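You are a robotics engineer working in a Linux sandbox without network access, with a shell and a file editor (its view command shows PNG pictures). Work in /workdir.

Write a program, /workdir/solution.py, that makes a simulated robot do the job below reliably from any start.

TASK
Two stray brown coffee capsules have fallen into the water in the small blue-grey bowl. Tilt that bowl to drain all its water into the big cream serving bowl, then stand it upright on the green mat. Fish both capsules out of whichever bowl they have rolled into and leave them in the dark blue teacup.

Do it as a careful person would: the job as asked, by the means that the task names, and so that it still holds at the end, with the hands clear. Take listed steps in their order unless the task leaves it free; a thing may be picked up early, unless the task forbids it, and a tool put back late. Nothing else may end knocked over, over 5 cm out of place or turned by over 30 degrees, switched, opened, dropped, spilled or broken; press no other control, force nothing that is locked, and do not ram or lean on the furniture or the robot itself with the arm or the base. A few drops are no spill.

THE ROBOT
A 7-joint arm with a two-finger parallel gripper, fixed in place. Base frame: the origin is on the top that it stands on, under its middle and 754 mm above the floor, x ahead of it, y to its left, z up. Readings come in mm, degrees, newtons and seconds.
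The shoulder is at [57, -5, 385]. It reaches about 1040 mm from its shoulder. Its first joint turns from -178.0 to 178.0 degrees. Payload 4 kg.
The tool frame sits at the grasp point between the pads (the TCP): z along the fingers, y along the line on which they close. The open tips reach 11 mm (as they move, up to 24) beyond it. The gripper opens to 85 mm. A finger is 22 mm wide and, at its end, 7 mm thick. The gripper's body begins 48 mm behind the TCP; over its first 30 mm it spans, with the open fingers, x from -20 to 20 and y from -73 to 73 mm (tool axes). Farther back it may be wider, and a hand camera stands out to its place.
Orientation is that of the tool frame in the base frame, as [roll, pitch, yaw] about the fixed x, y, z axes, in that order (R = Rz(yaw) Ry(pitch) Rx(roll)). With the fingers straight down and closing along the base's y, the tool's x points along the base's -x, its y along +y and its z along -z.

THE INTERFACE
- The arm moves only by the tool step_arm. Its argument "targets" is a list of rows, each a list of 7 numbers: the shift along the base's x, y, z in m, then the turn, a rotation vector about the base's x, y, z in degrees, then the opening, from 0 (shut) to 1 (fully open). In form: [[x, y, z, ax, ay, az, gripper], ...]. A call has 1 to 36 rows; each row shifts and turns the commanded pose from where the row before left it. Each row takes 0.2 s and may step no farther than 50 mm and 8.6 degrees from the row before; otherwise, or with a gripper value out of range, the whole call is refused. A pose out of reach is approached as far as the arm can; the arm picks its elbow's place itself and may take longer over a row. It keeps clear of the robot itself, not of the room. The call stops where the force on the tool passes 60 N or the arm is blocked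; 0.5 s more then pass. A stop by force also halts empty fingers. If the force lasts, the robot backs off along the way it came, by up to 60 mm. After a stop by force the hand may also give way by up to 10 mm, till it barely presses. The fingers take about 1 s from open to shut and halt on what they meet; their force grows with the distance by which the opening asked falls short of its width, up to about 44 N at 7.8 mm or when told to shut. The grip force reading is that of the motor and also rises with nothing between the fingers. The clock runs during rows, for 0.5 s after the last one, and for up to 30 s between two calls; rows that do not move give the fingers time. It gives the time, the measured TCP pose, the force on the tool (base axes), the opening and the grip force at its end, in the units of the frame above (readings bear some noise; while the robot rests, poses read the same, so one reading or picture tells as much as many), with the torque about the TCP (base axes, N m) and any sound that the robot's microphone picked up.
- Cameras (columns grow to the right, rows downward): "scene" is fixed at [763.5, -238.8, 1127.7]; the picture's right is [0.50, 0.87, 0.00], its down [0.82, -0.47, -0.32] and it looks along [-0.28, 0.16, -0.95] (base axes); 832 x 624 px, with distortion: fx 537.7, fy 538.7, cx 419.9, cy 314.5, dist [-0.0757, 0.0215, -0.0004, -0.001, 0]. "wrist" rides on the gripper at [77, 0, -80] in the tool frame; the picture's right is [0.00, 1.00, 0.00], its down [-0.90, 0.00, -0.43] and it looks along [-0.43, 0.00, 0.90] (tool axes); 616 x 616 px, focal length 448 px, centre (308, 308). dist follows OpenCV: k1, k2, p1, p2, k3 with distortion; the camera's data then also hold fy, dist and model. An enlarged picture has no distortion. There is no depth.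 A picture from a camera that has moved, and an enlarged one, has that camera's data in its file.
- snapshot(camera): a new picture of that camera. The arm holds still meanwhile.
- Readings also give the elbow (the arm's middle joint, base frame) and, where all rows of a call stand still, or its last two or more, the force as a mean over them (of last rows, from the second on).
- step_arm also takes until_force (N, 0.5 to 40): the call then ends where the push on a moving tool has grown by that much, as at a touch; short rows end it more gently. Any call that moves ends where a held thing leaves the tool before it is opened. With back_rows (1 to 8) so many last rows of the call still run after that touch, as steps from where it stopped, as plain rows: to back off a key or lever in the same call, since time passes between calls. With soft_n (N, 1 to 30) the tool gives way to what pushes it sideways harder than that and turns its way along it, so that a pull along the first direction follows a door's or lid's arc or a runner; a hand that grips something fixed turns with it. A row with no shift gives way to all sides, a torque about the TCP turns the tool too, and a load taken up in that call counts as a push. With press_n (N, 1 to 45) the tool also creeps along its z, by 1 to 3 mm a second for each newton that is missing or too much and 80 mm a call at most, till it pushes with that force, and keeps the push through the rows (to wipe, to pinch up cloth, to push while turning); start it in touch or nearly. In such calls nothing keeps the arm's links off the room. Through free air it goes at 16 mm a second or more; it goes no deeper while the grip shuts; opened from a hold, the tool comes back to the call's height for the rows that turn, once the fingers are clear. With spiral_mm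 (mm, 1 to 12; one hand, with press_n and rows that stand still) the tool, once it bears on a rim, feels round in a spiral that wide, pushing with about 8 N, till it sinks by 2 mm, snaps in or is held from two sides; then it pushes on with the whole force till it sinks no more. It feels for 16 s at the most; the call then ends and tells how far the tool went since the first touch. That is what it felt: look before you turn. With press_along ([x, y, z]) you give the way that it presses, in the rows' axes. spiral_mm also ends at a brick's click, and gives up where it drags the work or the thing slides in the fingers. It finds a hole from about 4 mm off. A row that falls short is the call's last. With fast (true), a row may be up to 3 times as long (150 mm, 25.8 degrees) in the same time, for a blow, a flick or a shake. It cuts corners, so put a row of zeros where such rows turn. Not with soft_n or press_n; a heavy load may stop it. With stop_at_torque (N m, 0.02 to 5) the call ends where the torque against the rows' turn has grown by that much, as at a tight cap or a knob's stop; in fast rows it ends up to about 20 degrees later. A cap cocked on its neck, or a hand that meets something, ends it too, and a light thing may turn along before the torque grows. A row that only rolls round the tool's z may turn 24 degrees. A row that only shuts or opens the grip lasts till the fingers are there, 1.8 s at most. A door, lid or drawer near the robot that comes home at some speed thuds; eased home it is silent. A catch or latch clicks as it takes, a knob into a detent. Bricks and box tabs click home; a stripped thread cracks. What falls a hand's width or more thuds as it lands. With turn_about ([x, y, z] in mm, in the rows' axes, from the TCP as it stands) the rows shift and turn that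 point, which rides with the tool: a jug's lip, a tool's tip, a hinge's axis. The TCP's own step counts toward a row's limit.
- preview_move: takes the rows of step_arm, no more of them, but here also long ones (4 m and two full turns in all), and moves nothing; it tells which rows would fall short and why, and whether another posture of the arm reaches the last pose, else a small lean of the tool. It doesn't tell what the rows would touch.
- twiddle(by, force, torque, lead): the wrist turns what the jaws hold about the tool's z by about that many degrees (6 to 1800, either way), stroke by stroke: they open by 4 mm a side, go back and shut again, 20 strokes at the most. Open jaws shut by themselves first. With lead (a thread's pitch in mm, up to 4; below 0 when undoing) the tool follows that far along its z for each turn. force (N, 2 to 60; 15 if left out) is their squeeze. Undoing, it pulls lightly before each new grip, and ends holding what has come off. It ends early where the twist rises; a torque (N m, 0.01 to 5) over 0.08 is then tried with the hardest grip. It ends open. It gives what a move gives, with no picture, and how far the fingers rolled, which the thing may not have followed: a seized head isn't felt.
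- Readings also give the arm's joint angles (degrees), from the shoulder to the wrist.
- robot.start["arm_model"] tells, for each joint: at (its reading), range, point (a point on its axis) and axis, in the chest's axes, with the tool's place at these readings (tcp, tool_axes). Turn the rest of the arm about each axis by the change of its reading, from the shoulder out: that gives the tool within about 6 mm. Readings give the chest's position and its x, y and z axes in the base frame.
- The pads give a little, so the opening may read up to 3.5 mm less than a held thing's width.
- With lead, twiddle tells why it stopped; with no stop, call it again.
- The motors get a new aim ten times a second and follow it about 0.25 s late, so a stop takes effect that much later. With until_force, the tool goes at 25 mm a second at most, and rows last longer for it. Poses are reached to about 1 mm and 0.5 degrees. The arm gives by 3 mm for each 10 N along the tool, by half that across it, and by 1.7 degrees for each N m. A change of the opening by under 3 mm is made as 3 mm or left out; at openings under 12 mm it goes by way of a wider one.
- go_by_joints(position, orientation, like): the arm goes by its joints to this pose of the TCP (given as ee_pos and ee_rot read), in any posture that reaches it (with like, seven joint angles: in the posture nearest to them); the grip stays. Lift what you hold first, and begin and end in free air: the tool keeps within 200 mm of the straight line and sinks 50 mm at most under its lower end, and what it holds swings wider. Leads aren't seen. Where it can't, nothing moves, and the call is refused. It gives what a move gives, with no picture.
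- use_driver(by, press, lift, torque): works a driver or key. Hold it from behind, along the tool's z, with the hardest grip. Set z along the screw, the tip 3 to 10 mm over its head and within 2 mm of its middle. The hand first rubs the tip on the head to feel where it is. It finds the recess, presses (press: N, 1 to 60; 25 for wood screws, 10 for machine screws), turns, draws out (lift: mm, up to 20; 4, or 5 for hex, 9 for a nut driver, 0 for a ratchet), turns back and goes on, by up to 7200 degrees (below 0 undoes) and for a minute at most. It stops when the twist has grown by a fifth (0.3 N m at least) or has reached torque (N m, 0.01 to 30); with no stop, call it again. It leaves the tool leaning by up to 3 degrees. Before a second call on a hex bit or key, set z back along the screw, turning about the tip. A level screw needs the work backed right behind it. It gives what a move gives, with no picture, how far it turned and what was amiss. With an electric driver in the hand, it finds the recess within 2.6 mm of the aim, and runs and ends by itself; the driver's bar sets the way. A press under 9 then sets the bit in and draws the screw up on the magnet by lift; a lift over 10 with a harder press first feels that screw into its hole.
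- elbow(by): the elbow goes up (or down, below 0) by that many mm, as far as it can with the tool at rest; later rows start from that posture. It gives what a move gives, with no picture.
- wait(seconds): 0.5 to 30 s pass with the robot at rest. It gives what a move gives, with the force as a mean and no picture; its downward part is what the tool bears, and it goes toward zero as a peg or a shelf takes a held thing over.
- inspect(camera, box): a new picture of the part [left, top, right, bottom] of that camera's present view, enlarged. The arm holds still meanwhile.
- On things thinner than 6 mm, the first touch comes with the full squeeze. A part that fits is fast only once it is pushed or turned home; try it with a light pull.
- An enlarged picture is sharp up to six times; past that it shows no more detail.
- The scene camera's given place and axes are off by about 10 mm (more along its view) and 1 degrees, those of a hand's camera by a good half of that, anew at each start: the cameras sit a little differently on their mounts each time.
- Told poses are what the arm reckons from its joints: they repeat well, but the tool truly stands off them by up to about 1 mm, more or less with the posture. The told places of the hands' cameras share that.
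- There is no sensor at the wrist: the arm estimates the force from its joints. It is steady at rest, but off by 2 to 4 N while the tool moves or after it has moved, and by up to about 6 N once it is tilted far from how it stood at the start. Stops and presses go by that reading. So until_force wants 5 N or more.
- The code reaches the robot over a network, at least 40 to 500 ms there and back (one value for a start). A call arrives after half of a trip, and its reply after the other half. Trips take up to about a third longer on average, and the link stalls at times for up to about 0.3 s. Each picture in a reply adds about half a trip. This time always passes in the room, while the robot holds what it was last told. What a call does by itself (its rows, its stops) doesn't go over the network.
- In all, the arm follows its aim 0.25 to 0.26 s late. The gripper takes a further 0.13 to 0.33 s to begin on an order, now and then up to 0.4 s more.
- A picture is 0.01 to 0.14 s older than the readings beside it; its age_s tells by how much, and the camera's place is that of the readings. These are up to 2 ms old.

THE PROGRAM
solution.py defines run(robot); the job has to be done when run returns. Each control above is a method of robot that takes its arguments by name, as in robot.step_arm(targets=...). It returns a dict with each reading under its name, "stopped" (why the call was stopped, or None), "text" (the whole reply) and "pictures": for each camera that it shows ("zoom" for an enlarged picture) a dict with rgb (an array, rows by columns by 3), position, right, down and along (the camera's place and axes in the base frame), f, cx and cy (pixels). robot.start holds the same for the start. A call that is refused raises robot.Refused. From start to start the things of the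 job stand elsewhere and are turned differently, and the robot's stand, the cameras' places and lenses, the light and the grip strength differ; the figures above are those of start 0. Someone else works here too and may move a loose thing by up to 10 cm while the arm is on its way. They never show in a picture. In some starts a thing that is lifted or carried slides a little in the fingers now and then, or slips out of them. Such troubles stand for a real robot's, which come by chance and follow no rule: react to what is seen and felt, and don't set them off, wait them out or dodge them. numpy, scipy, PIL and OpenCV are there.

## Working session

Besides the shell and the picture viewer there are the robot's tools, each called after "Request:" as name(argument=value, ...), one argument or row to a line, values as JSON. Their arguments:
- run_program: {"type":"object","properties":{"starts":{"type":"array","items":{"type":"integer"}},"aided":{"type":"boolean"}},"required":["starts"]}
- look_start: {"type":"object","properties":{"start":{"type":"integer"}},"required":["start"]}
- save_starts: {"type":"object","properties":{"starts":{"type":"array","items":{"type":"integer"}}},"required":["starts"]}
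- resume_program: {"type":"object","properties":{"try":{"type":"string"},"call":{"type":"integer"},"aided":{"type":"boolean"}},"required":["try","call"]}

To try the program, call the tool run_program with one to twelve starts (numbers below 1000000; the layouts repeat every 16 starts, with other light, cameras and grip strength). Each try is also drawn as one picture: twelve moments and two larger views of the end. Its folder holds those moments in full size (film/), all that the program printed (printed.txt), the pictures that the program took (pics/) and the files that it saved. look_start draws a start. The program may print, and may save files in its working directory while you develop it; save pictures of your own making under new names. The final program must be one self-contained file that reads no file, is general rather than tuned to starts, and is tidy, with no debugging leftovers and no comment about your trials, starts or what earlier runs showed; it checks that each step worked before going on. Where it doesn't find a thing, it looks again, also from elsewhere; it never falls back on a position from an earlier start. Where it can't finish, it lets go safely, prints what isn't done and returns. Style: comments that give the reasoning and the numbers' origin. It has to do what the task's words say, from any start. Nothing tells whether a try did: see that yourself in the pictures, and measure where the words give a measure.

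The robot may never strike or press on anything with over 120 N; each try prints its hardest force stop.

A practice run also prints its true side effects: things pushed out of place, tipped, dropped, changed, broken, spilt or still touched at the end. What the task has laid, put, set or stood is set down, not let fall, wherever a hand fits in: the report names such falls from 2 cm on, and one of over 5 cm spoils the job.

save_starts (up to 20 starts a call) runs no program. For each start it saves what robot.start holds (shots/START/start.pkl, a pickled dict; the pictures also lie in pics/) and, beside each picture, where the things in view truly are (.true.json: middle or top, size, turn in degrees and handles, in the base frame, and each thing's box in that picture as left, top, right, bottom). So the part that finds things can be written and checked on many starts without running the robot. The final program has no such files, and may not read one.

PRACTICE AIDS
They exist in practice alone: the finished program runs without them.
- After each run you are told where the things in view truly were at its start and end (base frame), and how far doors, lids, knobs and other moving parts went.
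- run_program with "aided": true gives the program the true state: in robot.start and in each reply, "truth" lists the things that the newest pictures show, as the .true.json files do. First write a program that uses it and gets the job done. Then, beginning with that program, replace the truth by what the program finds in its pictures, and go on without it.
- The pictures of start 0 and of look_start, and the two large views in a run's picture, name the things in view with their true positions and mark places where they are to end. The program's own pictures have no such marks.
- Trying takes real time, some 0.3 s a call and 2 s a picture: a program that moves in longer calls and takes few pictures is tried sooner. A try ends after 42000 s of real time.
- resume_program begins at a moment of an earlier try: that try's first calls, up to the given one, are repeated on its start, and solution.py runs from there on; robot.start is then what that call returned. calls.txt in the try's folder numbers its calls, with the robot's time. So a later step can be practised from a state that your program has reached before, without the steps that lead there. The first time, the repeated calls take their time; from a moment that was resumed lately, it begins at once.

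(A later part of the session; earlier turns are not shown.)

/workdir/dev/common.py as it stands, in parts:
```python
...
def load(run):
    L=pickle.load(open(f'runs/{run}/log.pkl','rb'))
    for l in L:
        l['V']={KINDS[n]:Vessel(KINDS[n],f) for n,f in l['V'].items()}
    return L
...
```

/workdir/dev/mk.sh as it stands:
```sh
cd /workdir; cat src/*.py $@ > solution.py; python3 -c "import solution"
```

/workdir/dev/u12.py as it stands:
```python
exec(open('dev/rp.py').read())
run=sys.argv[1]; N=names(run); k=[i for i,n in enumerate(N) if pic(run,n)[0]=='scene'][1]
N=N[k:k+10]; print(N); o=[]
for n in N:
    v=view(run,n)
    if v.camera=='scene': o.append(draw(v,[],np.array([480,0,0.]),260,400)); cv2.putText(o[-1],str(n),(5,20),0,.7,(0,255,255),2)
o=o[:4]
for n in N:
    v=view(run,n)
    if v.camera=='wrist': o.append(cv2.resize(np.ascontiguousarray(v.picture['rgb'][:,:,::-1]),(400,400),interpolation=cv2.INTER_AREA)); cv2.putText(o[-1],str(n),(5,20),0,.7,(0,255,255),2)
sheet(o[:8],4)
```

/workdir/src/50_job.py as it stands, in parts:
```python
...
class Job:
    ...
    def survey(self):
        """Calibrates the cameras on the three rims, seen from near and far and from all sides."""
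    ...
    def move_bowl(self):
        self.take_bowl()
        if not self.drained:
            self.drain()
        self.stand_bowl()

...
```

Request:
run_program(
  starts=[142,143,144,145,146,147,148,149,150,151,152,153],
)

```text
start 142: the program ran to its end; ended at 288 s after 150 calls; force stops 0; side effects: none; picture: runs/033_start142/film.png
truly, at the start (base frame, mm): washing-up bowl middle [458.0, -22.0, 29.0], turned -1.0 degrees; serving bowl middle [728.0, -17.0, 49.0], turned -1.0 degrees; table mat top [328.0, 231.0, 5.0], turned -1.0 degrees; coffee capsule middle [478.0, -22.0, 32.0], turned -24.0 degrees; teacup middle [802.0, 184.0, 30.0], turned -33.0 degrees; coffee capsule middle [438.0, -22.0, 32.0], turned -16.0 degrees; wine glass middle [241.0, 403.0, 78.0], turned -1.0 degrees; wine glass middle [253.0, 497.0, 78.0], turned -1.0 degrees; clip jar clasp middle [376.0, 408.0, 63.0], turned to 0.0 degrees (shut 0.0, open 140.0); clip jar lid middle [377.0, 456.0, 65.0], turned to -0.0 degrees (shut 0.0, open 215.0); clip jar middle [377.0, 456.0, 28.0], turned 89.0 degrees; water jug middle [547.0, 462.0, 104.0], turned -11.0 degrees
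truly, at the end (base frame, mm): washing-up bowl middle [329.0, 233.0, 35.0], turned -90.0 degrees; serving bowl middle [728.0, -17.0, 49.0], turned -1.0 degrees; table mat top [328.0, 231.0, 5.0], turned -1.0 degrees; coffee capsule middle [794.0, 193.0, 47.0], turned 152.0 degrees; teacup middle [802.0, 184.0, 30.0], turned -33.0 degrees
truly, parts that move: clip jar clasp turns from 0 (shut) to 140 (open) degrees: 0 at the start, 0 to 0 on the way, 0 at the end; clip jar lid turns from 0 (shut) to 215 (open) degrees: -0 at the start, -0 to -0 on the way, -0 at the end

start 143: the program ran to its end; ended at 601 s after 344 calls; force stops 0; side effects: none; picture: runs/033_start143/film.png
truly, at the start (base frame, mm): washing-up bowl middle [416.0, -13.0, 25.0], turned -3.0 degrees; serving bowl middle [686.0, -15.0, 44.0], turned -3.0 degrees; table mat top [292.0, 243.0, 0.0], turned -3.0 degrees; coffee capsule middle [435.0, -14.0, 31.0], turned -19.0 degrees; teacup middle [767.0, 172.0, 25.0], turned 171.0 degrees; coffee capsule middle [396.0, -12.0, 31.0], turned 0.0 degrees
truly, at the end (base frame, mm): washing-up bowl middle [418.0, -31.0, 25.0], turned -5.0 degrees; serving bowl middle [686.0, -15.0, 44.0], turned -3.0 degrees; table mat top [292.0, 243.0, 0.0], turned -3.0 degrees; coffee capsule middle [739.0, 5.0, 31.0], turned -13.0 degrees; teacup middle [767.0, 172.0, 25.0], turned 171.0 degrees; coffee capsule middle [647.0, 7.0, 31.0], turned -66.0 degrees; blueberry middle [481.0, 159.0, 5.0], turned 157.0 degrees; redcurrant middle [470.0, 180.0, 4.0], turned 117.0 degrees; redcurrant middle [505.0, 157.0, 4.0], turned -163.0 degrees; blueberry middle [494.0, 179.0, 5.0], turned -123.0 degrees; berry dish middle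 [494.0, 179.0, 5.0], turned -3.0 degrees; blueberry middle [483.0, 200.0, 5.0], turned 77.0 degrees; blueberry middle [518.0, 178.0, 5.0], turned -3.0 degrees; redcurrant middle [507.0, 199.0, 4.0], turned 37.0 degrees; table mat middle [292.0, 243.0, -3.0], turned -3.0 degrees; teaspoon middle [595.0, 199.0, 2.0], turned 87.0 degrees
truly, parts that move: clip jar clasp turns from 0 (shut) to 140 (open) degrees: 0 at the start, 0 to 0 on the way, 0 at the end; clip jar lid turns from 0 (shut) to 215 (open) degrees: -0 at the start, -0 to -0 on the way, -0 at the end
While standing it on the mat: the arm fell short of a pose.
While standing it on the mat: the arm fell short of a pose.
While standing it on the mat: the arm fell short of a pose.
While standing it on the mat: the arm fell short of a pose.
While standing it on the mat: the arm fell short of a pose.
While standing it on the mat: the arm fell short of a pose.
While standing it on the mat: the arm fell short of a pose.
While standing it on the mat: the arm fell short of a pose.
While standing it on the mat: the arm fell short of a pose.
While standing it on the mat: the arm fell short of a pose.
While standing it on the mat: the arm fell short of a pose.
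While standing it on the mat: the arm fell short of a pose.
While standing it on the mat: the arm fell short of a pose.
While standing it on the mat: the arm fell short of a pose.
While standing it on the mat: the arm fell short of a pose.
While standing it on the mat: the arm fell short of a pose.
Stopped: too many attempts failed. Not done: standing it on the mat; putting both capsules into the teacup.

start 144: the program ran to its end; ended at 243 s after 140 calls; force stops 0; side effects: none; picture: runs/033_start144/film.png
truly, at the start (base frame, mm): washing-up bowl middle [447.0, -84.0, 27.0], turned -6.0 degrees; serving bowl middle [853.0, -130.0, 46.0], turned -2.0 degrees; table mat top [339.0, 179.0, 2.0], turned -6.0 degrees; coffee capsule middle [467.0, -86.0, 28.0], turned -28.0 degrees; teacup middle [820.0, 91.0, 27.0], turned 107.0 degrees; coffee capsule middle [427.0, -82.0, 28.0], turned -26.0 degrees
truly, at the end (base frame, mm): washing-up bowl middle [341.0, 185.0, 33.0], turned -98.0 degrees; serving bowl middle [853.0, -130.0, 46.0], turned -2.0 degrees; table mat top [339.0, 179.0, 2.0], turned -6.0 degrees; teacup middle [820.0, 91.0, 27.0], turned 107.0 degrees; coffee capsule middle [827.0, 74.0, 46.0], turned 144.0 degrees
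truly, parts that move: clip jar clasp turns from 0 (shut) to 140 (open) degrees: 0 at the start, 0 to 0 on the way, 0 at the end; clip jar lid turns from 0 (shut) to 215 (open) degrees: -0 at the start, -0 to -0 on the way, -0 at the end

start 145: the program ran to its end; ended at 220 s after 107 calls; force stops 0; side effects: none; picture: runs/033_start145/film.png
truly, at the start (base frame, mm): washing-up bowl middle [434.0, -60.0, 26.0], turned -5.0 degrees; serving bowl middle [713.0, -116.0, 46.0], turned -180.0 degrees; table mat top [320.0, 200.0, 2.0], turned -5.0 degrees; coffee capsule middle [454.0, -62.0, 27.0], turned -27.0 degrees; teacup middle [771.0, 123.0, 27.0], turned -55.0 degrees; coffee capsule middle [414.0, -58.0, 27.0], turned -24.0 degrees
truly, at the end (base frame, mm): washing-up bowl middle [321.0, 200.0, 32.0], turned -91.0 degrees; serving bowl middle [713.0, -116.0, 46.0], turned -180.0 degrees; table mat top [320.0, 200.0, 2.0], turned -5.0 degrees; coffee capsule middle [765.0, 114.0, 33.0], turned 3.0 degrees; teacup middle [770.0, 123.0, 27.0], turned -55.0 degrees; coffee capsule middle [756.0, 137.0, 18.0], turned -40.0 degrees
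truly, parts that move: clip jar clasp turns from 0 (shut) to 140 (open) degrees: 0 at the start, 0 to 0 on the way, 0 at the end

start 146: the program ran to its end; ended at 262 s after 150 calls; force stops 0; side effects: none; picture: runs/033_start146/film.png
truly, at the start (base frame, mm): washing-up bowl middle [462.0, -27.0, 30.0], turned -3.0 degrees; serving bowl middle [912.0, -68.0, 49.0], turned -107.0 degrees; table mat top [342.0, 230.0, 5.0], turned -3.0 degrees; coffee capsule middle [481.0, -29.0, 34.0], turned -26.0 degrees; teacup middle [784.0, 174.0, 30.0], turned -71.0 degrees; coffee capsule middle [441.0, -26.0, 34.0], turned -21.0 degrees; clip jar clasp middle [397.0, 405.0, 63.0], turned to 0.0 degrees (shut 0.0, open 140.0); water jug middle [571.0, 452.0, 104.0], turned -13.0 degrees; clip jar lid middle [400.0, 453.0, 65.0], turned to -0.0 degrees (shut 0.0, open 215.0); teacup middle [551.0, 298.0, 30.0], turned -33.0 degrees; wine glass middle [262.0, 405.0, 78.0], turned -3.0 degrees; blueberry middle [532.0, 185.0, 9.0], turned 77.0 degrees; clip jar middle [400.0, 453.0, 28.0], turned 87.0 degrees; redcurrant middle [519.0, 165.0, 8.0], turned 117.0 degrees; table mat middle [342.0, 230.0, 2.0], turned -3.0 degrees; redcurrant middle [556.0, 183.0, 8.0], turned 37.0 degrees
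truly, at the end (base frame, mm): washing-up bowl middle [339.0, 234.0, 36.0], turned -91.0 degrees; serving bowl middle [912.0, -68.0, 49.0], turned -107.0 degrees; table mat top [342.0, 230.0, 5.0], turned -3.0 degrees; coffee capsule middle [761.0, 183.0, 44.0], turned 65.0 degrees; teacup middle [784.0, 174.0, 30.0], turned -71.0 degrees; coffee capsule middle [783.0, 186.0, 22.0], turned 108.0 degrees
truly, parts that move: clip jar clasp turns from 0 (shut) to 140 (open) degrees: 0 at the start, 0 to 0 on the way, 0 at the end; clip jar lid turns from 0 (shut) to 215 (open) degrees: -0 at the start, -0 to -0 on the way, -0 at the end

start 147: the program ran to its end; ended at 248 s after 140 calls; force stops 0; side effects: none; picture: runs/033_start147/film.png
truly, at the start (base frame, mm): washing-up bowl middle [401.0, -7.0, 29.0], turned -3.0 degrees; serving bowl middle [718.0, -32.0, 49.0], turned 87.0 degrees; table mat top [278.0, 249.0, 5.0], turned -3.0 degrees; coffee capsule middle [421.0, -8.0, 35.0], turned -17.0 degrees; teacup middle [762.0, 181.0, 30.0], turned -175.0 degrees; coffee capsule middle [381.0, -6.0, 36.0], turned 5.0 degrees; blueberry middle [504.0, 184.0, 9.0], turned -3.0 degrees; redcurrant middle [491.0, 163.0, 8.0], turned -163.0 degrees; blueberry middle [480.0, 185.0, 9.0], turned -123.0 degrees; blueberry middle [467.0, 164.0, 9.0], turned 157.0 degrees; redcurrant middle [493.0, 205.0, 8.0], turned 37.0 degrees; berry dish middle [480.0, 185.0, 9.0], turned -3.0 degrees; blueberry middle [469.0, 206.0, 9.0], turned 77.0 degrees; redcurrant middle [456.0, 186.0, 8.0], turned 117.0 degrees; teaspoon middle [581.0, 205.0, 6.0], turned 87.0 degrees; teacup middle [487.0, 320.0, 30.0], turned -33.0 degrees
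truly, at the end (base frame, mm): washing-up bowl middle [279.0, 248.0, 35.0], turned -81.0 degrees; serving bowl middle [718.0, -32.0, 49.0], turned 87.0 degrees; table mat top [278.0, 249.0, 5.0], turned -3.0 degrees; coffee capsule middle [770.0, 180.0, 21.0], turned -81.0 degrees; teacup middle [762.0, 181.0, 30.0], turned -175.0 degrees; coffee capsule middle [779.0, 182.0, 49.0], turned 111.0 degrees
truly, parts that move: clip jar clasp turns from 0 (shut) to 140 (open) degrees: 0 at the start, 0 to 0 on the way, 0 at the end; clip jar lid turns from 0 (shut) to 215 (open) degrees: -0 at the start, -0 to -0 on the way, -0 at the end

start 148: the program ran to its end; ended at 259 s after 149 calls; force stops 0; side effects: none; picture: runs/033_start148/film.png
truly, at the start (base frame, mm): washing-up bowl middle [480.0, 39.0, 29.0], turned 7.0 degrees; serving bowl middle [876.0, 73.0, 49.0], turned 8.0 degrees; table mat top [317.0, 272.0, 5.0], turned 7.0 degrees; coffee capsule middle [499.0, 41.0, 34.0], turned -17.0 degrees; teacup middle [760.0, 252.0, 30.0], turned 6.0 degrees; coffee capsule middle [460.0, 37.0, 34.0], turned -8.0 degrees
truly, at the end (base frame, mm): washing-up bowl middle [317.0, 276.0, 35.0], turned -84.0 degrees; serving bowl middle [876.0, 73.0, 49.0], turned 8.0 degrees; table mat top [317.0, 272.0, 5.0], turned 7.0 degrees; coffee capsule middle [745.0, 257.0, 21.0], turned 63.0 degrees; teacup middle [760.0, 252.0, 30.0], turned 6.0 degrees; coffee capsule middle [747.0, 232.0, 37.0], turned -47.0 degrees
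truly, parts that move: clip jar clasp turns from 0 (shut) to 140 (open) degrees: 0 at the start, 0 to 0 on the way, 0 at the end; clip jar lid turns from 0 (shut) to 215 (open) degrees: -0 at the start, -0 to -0 on the way, -0 at the end

start 149: the program ran to its end; ended at 264 s after 140 calls; force stops 0; side effects: spilled 69 ml or g; something was spilt; picture: runs/033_start149/film.png
truly, at the start (base frame, mm): washing-up bowl middle [469.0, -7.0, 23.0], turned 0.0 degrees; serving bowl middle [739.0, 4.0, 42.0], turned 0.0 degrees; table mat top [333.0, 242.0, -2.0], turned 0.0 degrees; coffee capsule middle [489.0, -7.0, 27.0], turned -23.0 degrees; teacup middle [801.0, 210.0, 23.0], turned 92.0 degrees; coffee capsule middle [449.0, -8.0, 27.0], turned -17.0 degrees; blueberry middle [526.0, 167.0, 2.0], turned 160.0 degrees; redcurrant middle [550.0, 167.0, 1.0], turned -160.0 degrees; blueberry middle [538.0, 188.0, 2.0], turned -120.0 degrees; blueberry middle [562.0, 188.0, 2.0], turned 0.0 degrees; redcurrant middle [514.0, 188.0, 1.0], turned 120.0 degrees; berry dish middle [538.0, 188.0, 3.0], turned 0.0 degrees
truly, at the end (base frame, mm): washing-up bowl middle [328.0, 241.0, 29.0], turned -88.0 degrees; serving bowl middle [739.0, 4.0, 42.0], turned 0.0 degrees; table mat top [333.0, 242.0, -2.0], turned 0.0 degrees; coffee capsule middle [805.0, 205.0, 13.0], turned 21.0 degrees; teacup middle [801.0, 210.0, 23.0], turned 92.0 degrees; coffee capsule middle [783.0, 191.0, 39.0], turned 8.0 degrees
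truly, parts that move: clip jar clasp turns from 0 (shut) to 140 (open) degrees: 0 at the start, 0 to 0 on the way, 0 at the end
The table looks wet. Not done: getting all the water into the serving bowl.

start 150: the program ran to its end; ended at 597 s after 348 calls; force stops 0; side effects: none; picture: runs/033_start150/film.png
truly, at the start (base frame, mm): washing-up bowl middle [422.0, 39.0, 27.0], turned 4.0 degrees; serving bowl middle [719.0, 50.0, 47.0], turned 179.0 degrees; table mat top [271.0, 280.0, 3.0], turned 4.0 degrees; coffee capsule middle [441.0, 40.0, 31.0], turned -20.0 degrees; teacup middle [722.0, 296.0, 28.0], turned 3.0 degrees; coffee capsule middle [401.0, 38.0, 31.0], turned -9.0 degrees; teacup middle [471.0, 373.0, 28.0], turned -26.0 degrees; water jug middle [471.0, 528.0, 102.0], turned -6.0 degrees; blueberry middle [466.0, 258.0, 7.0], turned 84.0 degrees; redcurrant middle [490.0, 260.0, 6.0], turned 44.0 degrees; blueberry middle [479.0, 238.0, 7.0], turned -116.0 degrees; redcurrant middle [455.0, 237.0, 6.0], turned 124.0 degrees; blueberry middle [503.0, 240.0, 7.0], turned 4.0 degrees; blueberry middle [468.0, 217.0, 7.0], turned 164.0 degrees; berry dish middle [479.0, 238.0, 7.0], turned 4.0 degrees; redcurrant middle [492.0, 218.0, 6.0], turned -156.0 degrees
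truly, at the end (base frame, mm): washing-up bowl middle [426.0, 12.0, 27.0], turned 2.0 degrees; serving bowl middle [719.0, 50.0, 47.0], turned 179.0 degrees; coffee capsule middle [679.0, 66.0, 32.0], turned 145.0 degrees; teacup middle [722.0, 296.0, 28.0], turned 3.0 degrees; coffee capsule middle [714.0, 106.0, 32.0], turned 90.0 degrees; blueberry middle [468.0, 217.0, 7.0], turned 164.0 degrees; redcurrant middle [455.0, 237.0, 6.0], turned 124.0 degrees; redcurrant middle [492.0, 218.0, 6.0], turned -156.0 degrees; blueberry middle [479.0, 238.0, 7.0], turned -116.0 degrees; berry dish middle [479.0, 238.0, 7.0], turned 4.0 degrees; blueberry middle [466.0, 258.0, 7.0], turned 84.0 degrees; blueberry middle [503.0, 240.0, 7.0], turned 4.0 degrees; redcurrant middle [490.0, 260.0, 6.0], turned 44.0 degrees; table mat middle [271.0, 280.0, 0.0], turned 4.0 degrees; teaspoon middle [577.0, 270.0, 4.0], turned 94.0 degrees; teacup middle [471.0, 373.0, 28.0], turned -26.0 degrees
While standing it on the mat: the arm fell short of a pose.
While standing it on the mat: the arm fell short of a pose.
While standing it on the mat: the arm fell short of a pose.
While standing it on the mat: the arm fell short of a pose.
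While standing it on the mat: the arm fell short of a pose.
While standing it on the mat: the arm fell short of a pose.
While standing it on the mat: the arm fell short of a pose.
While standing it on the mat: the arm fell short of a pose.
While standing it on the mat: the arm fell short of a pose.
While standing it on the mat: the arm fell short of a pose.
While standing it on the mat: the arm fell short of a pose.
While standing it on the mat: the arm fell short of a pose.
While standing it on the mat: the arm fell short of a pose.
While standing it on the mat: the arm fell short of a pose.
While standing it on the mat: the arm fell short of a pose.
While standing it on the mat: the arm fell short of a pose.
Stopped: too many attempts failed. Not done: standing it on the mat; putting both capsules into the teacup.

start 151: the program ran to its end; ended at 290 s after 142 calls; force stops 0; side effects: none; picture: runs/033_start151/film.png
truly, at the start (base frame, mm): washing-up bowl middle [448.0, -63.0, 23.0], turned -7.0 degrees; serving bowl middle [791.0, -121.0, 42.0], turned -179.0 degrees; table mat top [343.0, 201.0, -2.0], turned -7.0 degrees; coffee capsule middle [468.0, -66.0, 26.0], turned -29.0 degrees; teacup middle [842.0, 111.0, 23.0], turned 81.0 degrees; coffee capsule middle [427.0, -61.0, 26.0], turned -27.0 degrees; blueberry middle [526.0, 103.0, 2.0], turned 153.0 degrees
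truly, at the end (base frame, mm): washing-up bowl middle [344.0, 200.0, 29.0], turned -95.0 degrees; serving bowl middle [791.0, -121.0, 42.0], turned -179.0 degrees; table mat top [343.0, 201.0, -2.0], turned -7.0 degrees; coffee capsule middle [844.0, 100.0, 14.0], turned 106.0 degrees; teacup middle [842.0, 111.0, 23.0], turned 81.0 degrees; coffee capsule middle [822.0, 98.0, 37.0], turned 99.0 degrees
truly, parts that move: clip jar clasp turns from 0 (shut) to 140 (open) degrees: 0 at the start, 0 to 0 on the way, 0 at the end

start 152: the program ran to its end; ended at 301 s after 148 calls; force stops 0; side effects: none; picture: runs/033_start152/film.png
truly, at the start (base frame, mm): washing-up bowl middle [437.0, 33.0, 26.0], turned 4.0 degrees; serving bowl middle [690.0, 39.0, 45.0], turned -171.0 degrees; table mat top [284.0, 272.0, 1.0], turned 4.0 degrees; coffee capsule middle [457.0, 34.0, 30.0], turned -19.0 degrees; teacup middle [756.0, 263.0, 26.0], turned 162.0 degrees; coffee capsule middle [417.0, 31.0, 30.0], turned -6.0 degrees; blueberry middle [482.0, 211.0, 5.0], turned 164.0 degrees; redcurrant middle [506.0, 213.0, 4.0], turned -156.0 degrees; blueberry middle [492.0, 232.0, 5.0], turned -116.0 degrees; redcurrant middle [469.0, 231.0, 4.0], turned 124.0 degrees; blueberry middle [516.0, 234.0, 5.0], turned 4.0 degrees; berry dish middle [492.0, 232.0, 6.0], turned 4.0 degrees
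truly, at the end (base frame, mm): washing-up bowl middle [282.0, 274.0, 32.0], turned -79.0 degrees; serving bowl middle [690.0, 39.0, 45.0], turned -171.0 degrees; table mat top [284.0, 272.0, 1.0], turned 4.0 degrees; coffee capsule middle [769.0, 260.0, 43.0], turned -158.0 degrees; teacup middle [756.0, 263.0, 26.0], turned 162.0 degrees; coffee capsule middle [764.0, 258.0, 16.0], turned 11.0 degrees
truly, parts that move: clip jar clasp turns from 0 (shut) to 140 (open) degrees: 0 at the start, 0 to 0 on the way, 0 at the end; clip jar lid turns from 0 (shut) to 215 (open) degrees: -0 at the start, -0 to -0 on the way, -0 at the end

start 153: the program ran to its end; ended at 391 s after 202 calls; force stops 0; side effects: none; picture: runs/033_start153/film.png
truly, at the start (base frame, mm): washing-up bowl middle [477.0, 15.0, 24.0], turned 0.0 degrees; serving bowl middle [747.0, 25.0, 43.0], turned 0.0 degrees; table mat top [342.0, 264.0, -1.0], turned 0.0 degrees; coffee capsule middle [497.0, 15.0, 30.0], turned 2.0 degrees; teacup middle [838.0, 238.0, 24.0], turned -153.0 degrees; coffee capsule middle [457.0, 14.0, 30.0], turned -17.0 degrees
truly, at the end (base frame, mm): washing-up bowl middle [342.0, 264.0, 30.0], turned -87.0 degrees; serving bowl middle [747.0, 25.0, 43.0], turned 0.0 degrees; table mat top [342.0, 264.0, -1.0], turned 0.0 degrees; coffee capsule middle [856.0, 242.0, 16.0], turned 88.0 degrees; teacup middle [838.0, 238.0, 24.0], turned -153.0 degrees; coffee capsule middle [867.0, 245.0, 41.0], turned 111.0 degrees
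truly, parts that move: clip jar clasp turns from 0 (shut) to 140 (open) degrees: 0 at the start, 0 to 0 on the way, 0 at the end; clip jar lid turns from 0 (shut) to 215 (open) degrees: -0 at the start, -0 to -0 on the way, -0 at the end; lighter trigger slides from 0 (shut) to 9 (open) mm: -0 at the start, -0 to -0 on the way, -0 at the end
While putting both capsules into the teacup: the blue teacup was not where it had been seen.
```

```bash
cd /workdir && for s in 143 150; do sed -n 50,100p runs/033_start$s/calls.txt | tr '\n' ';'; echo; ls runs/033_start$s/pics | grep png | head -40 | tr '\n' ' '; echo; done; ls dev; python3 - <<'E'
import pickle,glob
f=glob.glob('/workdir/shots/*/start.pkl')[0]; d=pickle.load(open(f,'rb')); print(d['arm_model'])
E
```

```text
50 97.1 s step_arm;51 99.8 s step_arm;52 99.9 s snapshot;53 100.0 s snapshot;54 104.1 s step_arm;55 106.1 s step_arm;56 108.7 s step_arm;57 114.5 s step_arm;58 117.1 s step_arm;59 119.7 s step_arm;60 122.5 s step_arm;61 124.3 s step_arm;62 126.2 s step_arm;63 127.9 s step_arm;64 129.7 s step_arm;65 131.1 s step_arm;66 132.5 s step_arm;67 133.9 s step_arm;68 138.8 s step_arm;69 141.0 s step_arm;70 144.8 s step_arm;71 146.2 s step_arm;72 147.6 s step_arm;73 148.8 s step_arm;74 149.6 s step_arm;75 150.9 s step_arm;76 151.0 s snapshot;77 154.6 s step_arm;78 157.0 s step_arm;79 159.5 s step_arm;80 162.1 s step_arm;81 162.2 s snapshot;82 162.4 s snapshot;83 163.9 s step_arm;84 165.9 s step_arm;85 168.5 s step_arm;86 169.9 s step_arm;87 172.1 s step_arm;88 176.0 s step_arm;89 177.4 s step_arm;90 178.8 s step_arm;91 179.9 s step_arm;92 180.7 s step_arm;93 182.1 s step_arm;94 182.2 s snapshot;95 185.7 s step_arm;96 188.1 s step_arm;97 190.6 s step_arm;98 193.2 s step_arm;99 193.3 s snapshot;100 193.5 s snapshot;
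000_scene.png 000_wrist.png 003_scene.png 007_wrist.png 011_wrist.png 014_wrist.png 018_wrist.png 021_wrist.png 025_wrist.png 028_wrist.png 032_wrist.png 034_scene.png 038_wrist.png 045_scene.png 046_wrist.png 049_scene.png 050_wrist.png 067_scene.png 068_wrist.png 097_wrist.png 103_scene.png 104_wrist.png 118_wrist.png 124_scene.png 125_wrist.png 138_wrist.png 144_scene.png 145_wrist.png 158_wrist.png 164_scene.png 165_wrist.png 178_wrist.png 184_scene.png 185_wrist.png 198_wrist.png 204_scene.png 205_wrist.png 218_wrist.png 223_scene.png 224_wrist.png 
50 96.8 s step_arm;51 98.7 s step_arm;52 98.8 s snapshot;53 99.0 s snapshot;54 103.8 s step_arm;55 105.9 s step_arm;56 108.5 s step_arm;57 114.3 s step_arm;58 116.9 s step_arm;59 119.6 s step_arm;60 122.4 s step_arm;61 124.2 s step_arm;62 126.0 s step_arm;63 127.7 s step_arm;64 129.4 s step_arm;65 130.8 s step_arm;66 132.4 s step_arm;67 133.8 s step_arm;68 138.8 s step_arm;69 141.0 s step_arm;70 144.8 s step_arm;71 146.2 s step_arm;72 147.6 s step_arm;73 148.6 s step_arm;74 149.4 s step_arm;75 151.2 s step_arm;76 151.3 s snapshot;77 153.0 s step_arm;78 153.1 s snapshot;79 156.7 s step_arm;80 158.3 s step_arm;81 160.1 s step_arm;82 162.8 s step_arm;83 162.9 s snapshot;84 163.1 s snapshot;85 164.5 s step_arm;86 166.7 s step_arm;87 169.1 s step_arm;88 170.7 s step_arm;89 172.9 s step_arm;90 176.7 s step_arm;91 178.1 s step_arm;92 179.7 s step_arm;93 180.8 s step_arm;94 181.6 s step_arm;95 182.9 s step_arm;96 183.0 s snapshot;97 186.5 s step_arm;98 188.1 s step_arm;99 190.1 s step_arm;100 192.7 s step_arm;
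000_scene.png 000_wrist.png 003_scene.png 007_wrist.png 011_wrist.png 014_wrist.png 018_wrist.png 021_wrist.png 025_wrist.png 029_wrist.png 032_wrist.png 035_scene.png 039_wrist.png 045_scene.png 046_wrist.png 049_scene.png 050_wrist.png 067_scene.png 068_wrist.png 097_wrist.png 099_wrist.png 105_scene.png 106_wrist.png 120_wrist.png 126_scene.png 127_wrist.png 140_wrist.png 146_scene.png 147_wrist.png 160_wrist.png 166_scene.png 167_wrist.png 180_wrist.png 186_scene.png 187_wrist.png 200_wrist.png 205_scene.png 206_wrist.png 219_wrist.png 224_scene.png 
a.png
b.png
cal5_0.pkl
cal5_2.pkl
cal5_3.pkl
cal5_4.pkl
cal5_9.pkl
common.py
cups.pkl
e1.py
e2.py
e3.py
e4.py
e5.py
e6.py
ed.py
hook.py
kin.py
last.py
lg.sh
lib0.py
m0.png
m1.png
m2.png
m3.png
m4.png
mk.sh
mkresume.py
mkresume2.py
mont.py
pics.py
probe_hold.py
probe_rel.py
rect.py
resume.py
rings.pkl
rp.py
solution_v1.py
solution_v2.py
solution_v3.py
solution_v4.py
solution_v5.py
solution_v6.py
study.py
t1.py
t10.py
t11.py
t12.py
t13.py
t14.py
t15.py
t16.py
t17.py
t18.py
t19.py
t2.py
t20.py
t3.py
t4.py
t5.py
t6.py
t7.py
t8.py
t9.py
u1.py
u10.py
u11.py
u12.py
u13.py
u14.py
u15.py
u2.py
u2.txt
u3.py
u4.py
u5.py
u6.py
u6b.py
u7.py
u8.py
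u9.py
{'at': [24.25, 25.54, 51.11, 80.04, -19.82, 83.58, -153.75], 'range': [[-175.0, 175.0], [-126.0, 126.0], [-175.0, 175.0], [2.0, 145.0], [-175.0, 175.0], [-117.0, 117.0], [-175.0, 175.0]], 'point': [[60.0, 0.0, -128.3], [62.2, -4.9, 0.0], [147.5, 26.5, 189.9], [232.6, 69.3, 377.6], [420.9, -16.8, 352.4], [515.4, -63.2, 340.7], [515.8, -62.9, 173.2]], 'axis': [[0.0, 0.0, 1.0], [-0.4107, 0.9118, 0.0], [-0.3931, -0.177, -0.9023], [0.3826, 0.8608, -0.3356], [-0.8915, 0.4393, 0.1105], [0.4422, 0.8969, 0.0015], [-0.0019, -0.0007, 1.0]], 'slides': [False, False, False, False, False, False, False], 'tcp': [516.1, -62.8, 31.2], 'tool_axes': [[-1.0, -0.0001, -0.0019], [-0.0001, 1.0, 0.0007], [0.0019, 0.0007, -1.0]]}
```

View /workdir/runs/033_start143/film.png

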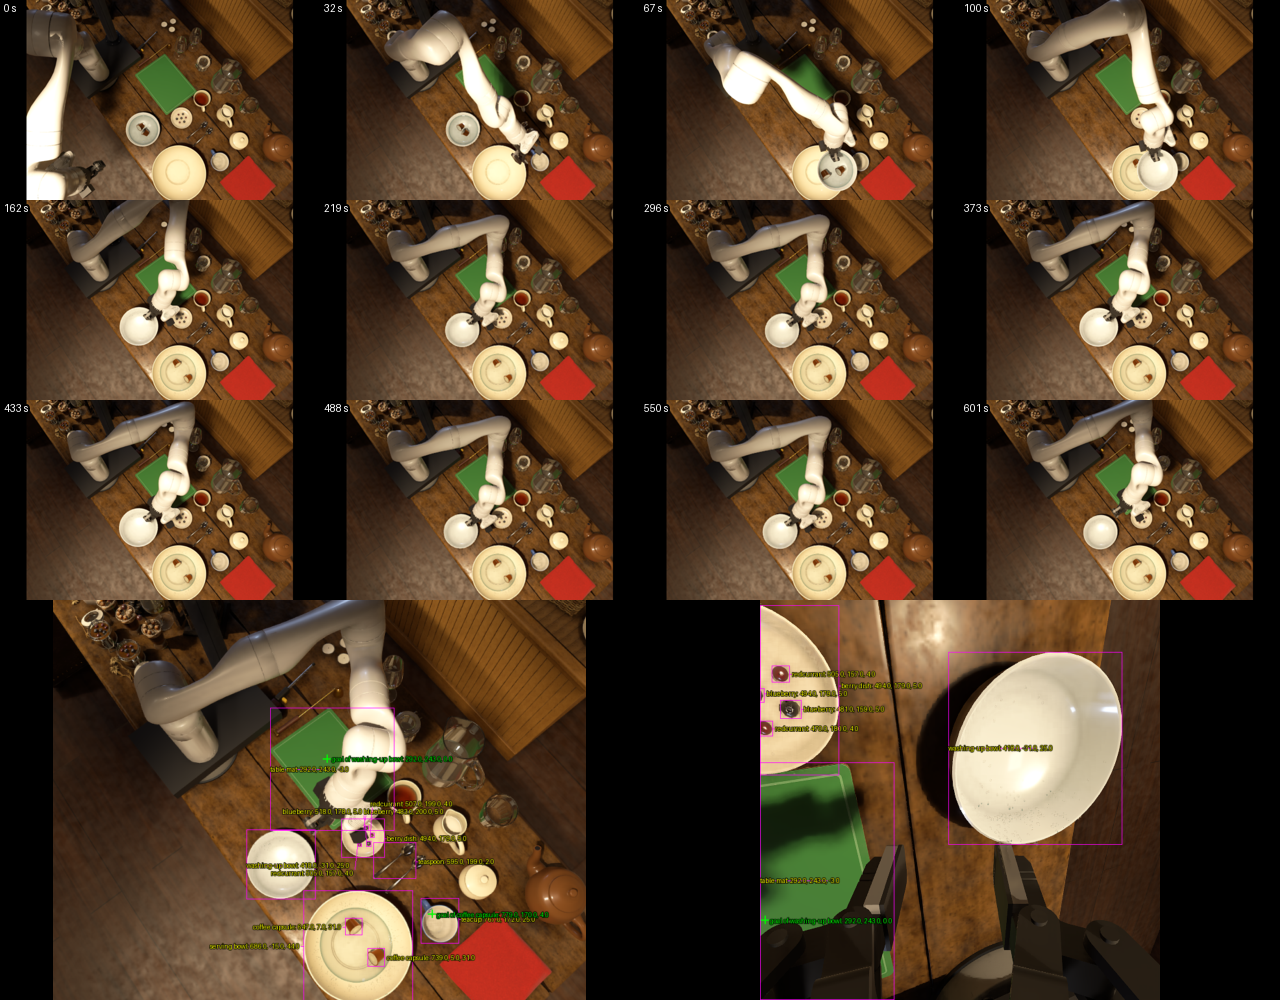

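```bash
cd /workdir && cat dev/kin.py; grep -hE "tilt_bowl<|carry<|stand_bowl" runs/027_start10/log.txt | grep -v PIC | sed -E 's/cpu[0-9.]+ //; s/F\[[^]]*\]//' | cut -c1-170; for r in runs/01[2-7]_*/ runs/027*/; do [ -f $r/log.txt ] && echo $(basename $r) $(grep -hE "tilt_bowl<drain|carry<" $r/log.txt | grep -B1 -m2 "carry<" | sed -E 's/.*(q\[[^]]*\]).*/\1/'); done
```

```text
import pickle,numpy as np
from scipy.spatial.transform import Rotation as Rot
M=pickle.load(open('/workdir/shots/0/start.pkl','rb'))['arm_model']
def fk(q,M=M):
    R=np.eye(3);t=np.zeros(3);pts=[]
    for a,p,ax,qq in zip(M['at'],M['point'],M['axis'],q):
        p=np.array(p);pts.append(R@p+t+[0,0,385]);r=Rot.from_rotvec(np.array(ax)*(qq-a),degrees=True).as_matrix()
        t=t+R@(p-r@p);R=R@r
    return R@np.array(M['tcp'])+t+[0,0,385],R@np.array(M['tool_axes']).T,np.array(pts)
if __name__=='__main__':
    np.set_printoptions(precision=2,suppress=True)
    for q in ([0]*7,[0,20,0,80,0,80,0],[0,20,0,80,0,80,90]): print(*fk(q),sep='\n')
38 tilt_bowl<line_up step 23 t73 [733.6 142.7 167.4] [159   0  69]  ask0 w7.1 f24.3 q[  6  57 -25  69  46  49  22]  
41 tilt_bowl<drain step 8 t76 [734.2 144.5 154.8] [160 -10  69]  ask0 w7.1 f25.0 q[  0  56 -27  77  46  36  21]  
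42 tilt_bowl<drain step 8 t78 [734.8 144.8 154.3] [160 -20  69]  ask0 w7.1 f25.3 q[ -7  56 -30  83  46  24  21]  
43 tilt_bowl<drain step 8 t81 [734.1 143.4 151.8] [160 -30  69]  ask0 w7.1 f25.0 q[-14  57 -33  89  47  12  22]  
44 tilt_bowl<drain step 12 t84 [730.4 133.6 143.7] [160 -45  69]  ask0 w7.1 f24.6 q[-26  64 -40  95  50  -5  25]  
45 tilt_bowl<drain step 12 t88 [725.5 120.5 158.6] [160 -60  69]  ask0 w7.1 f25.3 q[-40  77 -55  97  62  -8  27]  
46 tilt_bowl<drain step 12 t91 [719.6 103.5 171.3] [161 -75  68]  ask0 w7.1 f24.8 q[-54 105 -81  95  72   8  40]  
47 tilt_bowl<drain step 14 t94 [711.7  81.3 181. ] [ -23  -88 -108]  ask0 w7.1 f25.4 q[-58 126 -95  90  42  21  82]  
49 tilt_bowl<drain step 7 t99 [725.8 119.8 158.5] [160 -60  68]  ask0 w7.1 f25.2 q[-42  80 -60  96  33  -4  58]  
50 tilt_bowl<drain step 6 t101 [733.6 141.7 168.1] [160 -30  69]  ask0 w7.1 f24.2 q[-11  53 -28  89  19  11  45]  
51 tilt_bowl<drain step 6 t103 [733.7 141.6 175.6] [160   0  69]  ask0 w6.8 f24.5 q[13 54 -8 69 27 45 34]  
54 carry<stand_bowl step 17 t108 [484.  119.6 168.9] [160   1 -12]  ask0 w6.8 f24.9 q[ 35  44  14  94   7  56 -40]  
55 carry<stand_bowl step 15 t112 [389.3 293.6 174.3] [160   1 -82]  ask0 w4.7 f22.7 q[ 47  47  21  88 -25  69 -98]  
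58 carry<stand_bowl step 9 t115 [391.3 294.6  72.6] [160   1 -83]  ask0 w4.7 f23.2 q[ 45  57  18  90 -29  57 -94]  
59 carry<stand_bowl step 17 t119 [391.8 294.9  43.5] [160   1 -83]  ask0 w4.7 f23.3 q[ 45  60  17  89 -30  54 -94] stopped in row 14: the force on the tool changed by as 
60 stand_bowl<move_bowl step 1 t120 [391.1 294.2  43.4] [160   1 -83]  ask34 w34.1 f0.1 q[ 45  60  17  89 -30  54 -94]  
61 stand_bowl<move_bowl step 4 t122 [424.5 296.7 138.5] [160   1 -83]  ask34 w34.1 f0.1 q[ 44  53  20  82 -26  68 -97]  
012_start0 q[ 4 35 -6 110 24 43 -39] q[ 7 34 -2 111 21 42 -38]
012_start2 q[ 10 36 -8 108 26 44 -42]
012_start5 q[ 12 37 -8 107 25 43 -39] q[ 13 37 -8 107 26 44 -41]
012_start6 q[ 21 33 -9 115 27 41 -45] q[ 19 33 -12 115 30 41 -48]
013_start10 q[ 20 37 -9 107 26 45 -41] q[ 21 45 -6 109 30 35 -46]
013_start2 q[ 12 36 -6 108 24 43 -40] -- q[-12 62 -38 58 40 58 67] q[ 12 38 -4 101 19 49 -49]
013_start5 q[ 13 37 -9 107 26 44 -41] -- q[ 4 52 -18 72 30 50 33] q[ 21 37 4 101 14 47 -46]
013_start7 q[ 7 35 -6 110 25 42 -41] -- q[-10 59 -29 58 38 59 40] q[ 6 38 -5 102 19 50 -47]
014_start0 q[ 6 35 -3 110 22 42 -38] -- q[-17 61 -36 58 39 57 68] q[ 6 37 -1 104 19 46 -48]
014_start11 q[ 12 33 -9 116 27 40 -45] -- q[ 7 46 -10 84 23 42 35] q[ 28 35 15 112 6 40 -34]
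014_start12 q[ 14 35 -10 112 28 42 -44] -- q[ 6 50 -10 75 19 44 41] q[ 28 39 15 104 2 47 -31]
014_start7 q[ 7 35 -6 110 24 43 -41] -- q[-11 59 -29 59 37 58 41] q[ 6 38 -4 102 18 50 -47]
016_start1 q[ 8 34 -6 113 24 41 -42] q[ 8 34 -5 113 23 40 -41]
016_start11 q[ 14 33 -7 115 25 40 -44] -- q[ 7 45 -9 84 22 42 35] q[ 29 35 16 111 5 41 -34]
016_start13 q[ 11 35 -9 110 26 43 -42] -- q[ 4 50 -15 78 28 46 34] q[ 19 38 7 102 10 48 -38]
016_start14 q[ 11 36 -8 109 25 44 -41] -- q[ 3 50 -17 74 29 49 33] q[ 19 38 6 100 10 50 -39]
016_start15 q[ 13 33 -11 116 28 41 -47] -- q[ 7 45 -9 85 23 42 35] q[ 30 34 15 112 6 40 -35]
016_start4 q[ 17 37 -11 104 27 47 -41] -- q[ -4 62 -41 57 42 59 68] q[ 20 38 -7 100 26 48 -57]
016_start6 q[ 20 33 -11 116 29 41 -48] -- q[ 8 50 -16 77 29 47 32] q[ 32 35 7 112 12 41 -43]
016_start9 q[ 15 37 -9 105 26 46 -40] q[ 15 37 -9 105 26 46 -40]
017_start15 q[ 13 32 -10 116 27 40 -46] -- q[ 7 44 -8 86 21 41 37] q[ 30 34 17 112 4 42 -32]
017_start2 q[ 10 36 -9 109 26 43 -42] -- q[-12 62 -38 56 40 58 68] q[ 12 40 -4 101 19 48 -49]
017_start3 q[ 16 32 -9 119 28 39 -48] q[ -4 51 -26 79 39 49 25] q[ 16 32 -9 118 28 39 -48]
017_start4 q[ 17 37 -12 104 28 47 -42] -- q[ -2 61 -39 55 42 61 64] q[ 18 38 -9 96 23 54 -53]
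027_start10 q[13 54 -8 69 27 45 34] q[ 35 44 14 94 7 56 -40] q[ 47 47 21 88 -25 69 -98]
027_start114 q[ -6 62 -30 59 45 50 44] q[ 14 43 -4 99 24 52 -55] q[ 28 46 3 91 -11 63 -110]
027_start117 q[ -1 53 -29 80 52 45 15] q[ 15 42 -9 98 29 54 -59] q[ 28 45 -3 89 -5 64 -115]
027_start8 q[ -4 53 -44 86 62 56 6] q[ 11 42 -29 106 44 57 -75] q[ 27 47 -22 90 10 65 -129]
027_start9 q[ -2 56 -37 75 56 54 16] q[ 8 48 -21 87 29 68 -58] q[ 18 47 -16 87 -3 63 -117]
```

```bash
cd /workdir && cat > dev/p1.py <<'E'

def _work(self):
    self.survey()
    try: self.move_bowl()
    except Mishap as m:
        print('MISHAP',m); print(self.arm.reading['text'][:700])
Job.work=_work
E
sh dev/mk.sh dev/hook.py dev/p1.py; python3 dev/u12.py 033_start149
```

```text
[35, 39, 46, 47, 50, 51, 68, 69, 73, 74]
```

Request:
run_program(
  starts=[143,150,149],
  aided=true,
)

```text
start 143: the program ran to its end; ended at 120 s after 65 calls; force stops 0; side effects: none; picture: runs/034_start143/film.png
truly, at the start (base frame, mm): washing-up bowl middle [416.0, -13.0, 25.0], turned -3.0 degrees; serving bowl middle [686.0, -15.0, 44.0], turned -3.0 degrees; table mat top [292.0, 243.0, 0.0], turned -3.0 degrees; coffee capsule middle [435.0, -14.0, 31.0], turned -19.0 degrees; teacup middle [767.0, 172.0, 25.0], turned 171.0 degrees; coffee capsule middle [396.0, -12.0, 31.0], turned 0.0 degrees
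truly, at the end (base frame, mm): washing-up bowl middle [291.0, 242.0, 31.0], turned -83.0 degrees; serving bowl middle [686.0, -15.0, 44.0], turned -3.0 degrees; table mat top [292.0, 243.0, 0.0], turned -3.0 degrees; coffee capsule middle [722.0, -34.0, 31.0], turned -106.0 degrees; teacup middle [767.0, 172.0, 25.0], turned 171.0 degrees; coffee capsule middle [740.0, 8.0, 31.0], turned 54.0 degrees
truly, parts that move: clip jar clasp turns from 0 (shut) to 140 (open) degrees: 0 at the start, 0 to 0 on the way, 0 at the end; clip jar lid turns from 0 (shut) to 215 (open) degrees: -0 at the start, -0 to -0 on the way, -0 at the end

start 150: the program ran to its end; ended at 122 s after 65 calls; force stops 0; side effects: none; picture: runs/034_start150/film.png
truly, at the start (base frame, mm): washing-up bowl middle [422.0, 39.0, 27.0], turned 4.0 degrees; serving bowl middle [719.0, 50.0, 47.0], turned 179.0 degrees; table mat top [271.0, 280.0, 3.0], turned 4.0 degrees; coffee capsule middle [441.0, 40.0, 31.0], turned -20.0 degrees; teacup middle [722.0, 296.0, 28.0], turned 3.0 degrees; coffee capsule middle [401.0, 38.0, 31.0], turned -9.0 degrees; teacup middle [471.0, 373.0, 28.0], turned -26.0 degrees; water jug middle [471.0, 528.0, 102.0], turned -6.0 degrees; blueberry middle [466.0, 258.0, 7.0], turned 84.0 degrees; redcurrant middle [490.0, 260.0, 6.0], turned 44.0 degrees; blueberry middle [479.0, 238.0, 7.0], turned -116.0 degrees; redcurrant middle [455.0, 237.0, 6.0], turned 124.0 degrees; blueberry middle [503.0, 240.0, 7.0], turned 4.0 degrees; blueberry middle [468.0, 217.0, 7.0], turned 164.0 degrees; berry dish middle [479.0, 238.0, 7.0], turned 4.0 degrees; redcurrant middle [492.0, 218.0, 6.0], turned -156.0 degrees
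truly, at the end (base frame, mm): washing-up bowl middle [271.0, 279.0, 33.0], turned -77.0 degrees; serving bowl middle [719.0, 50.0, 47.0], turned 179.0 degrees; table mat top [271.0, 280.0, 3.0], turned 4.0 degrees; coffee capsule middle [756.0, 42.0, 32.0], turned -131.0 degrees; teacup middle [722.0, 296.0, 28.0], turned 3.0 degrees; coffee capsule middle [715.0, 74.0, 32.0], turned 109.0 degrees
truly, parts that move: clip jar clasp turns from 0 (shut) to 140 (open) degrees: 0 at the start, 0 to 0 on the way, 0 at the end; clip jar lid turns from 0 (shut) to 215 (open) degrees: -0 at the start, -0 to -0 on the way, -0 at the end

start 149: the program ran to its end; ended at 126 s after 65 calls; force stops 0; side effects: none; picture: runs/034_start149/film.png
truly, at the start (base frame, mm): washing-up bowl middle [469.0, -7.0, 23.0], turned 0.0 degrees; serving bowl middle [739.0, 4.0, 42.0], turned 0.0 degrees; table mat top [333.0, 242.0, -2.0], turned 0.0 degrees; coffee capsule middle [489.0, -7.0, 27.0], turned -23.0 degrees; teacup middle [801.0, 210.0, 23.0], turned 92.0 degrees; coffee capsule middle [449.0, -8.0, 27.0], turned -17.0 degrees; blueberry middle [526.0, 167.0, 2.0], turned 160.0 degrees; redcurrant middle [550.0, 167.0, 1.0], turned -160.0 degrees; blueberry middle [538.0, 188.0, 2.0], turned -120.0 degrees; blueberry middle [562.0, 188.0, 2.0], turned 0.0 degrees; redcurrant middle [514.0, 188.0, 1.0], turned 120.0 degrees; berry dish middle [538.0, 188.0, 3.0], turned 0.0 degrees
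truly, at the end (base frame, mm): washing-up bowl middle [332.0, 246.0, 29.0], turned -89.0 degrees; serving bowl middle [739.0, 4.0, 42.0], turned 0.0 degrees; table mat top [333.0, 242.0, -2.0], turned 0.0 degrees; coffee capsule middle [719.0, 52.0, 27.0], turned -38.0 degrees; teacup middle [801.0, 210.0, 23.0], turned 92.0 degrees; coffee capsule middle [790.0, -26.0, 27.0], turned -35.0 degrees
truly, parts that move: clip jar clasp turns from 0 (shut) to 140 (open) degrees: 0 at the start, 0 to 0 on the way, 0 at the end
```

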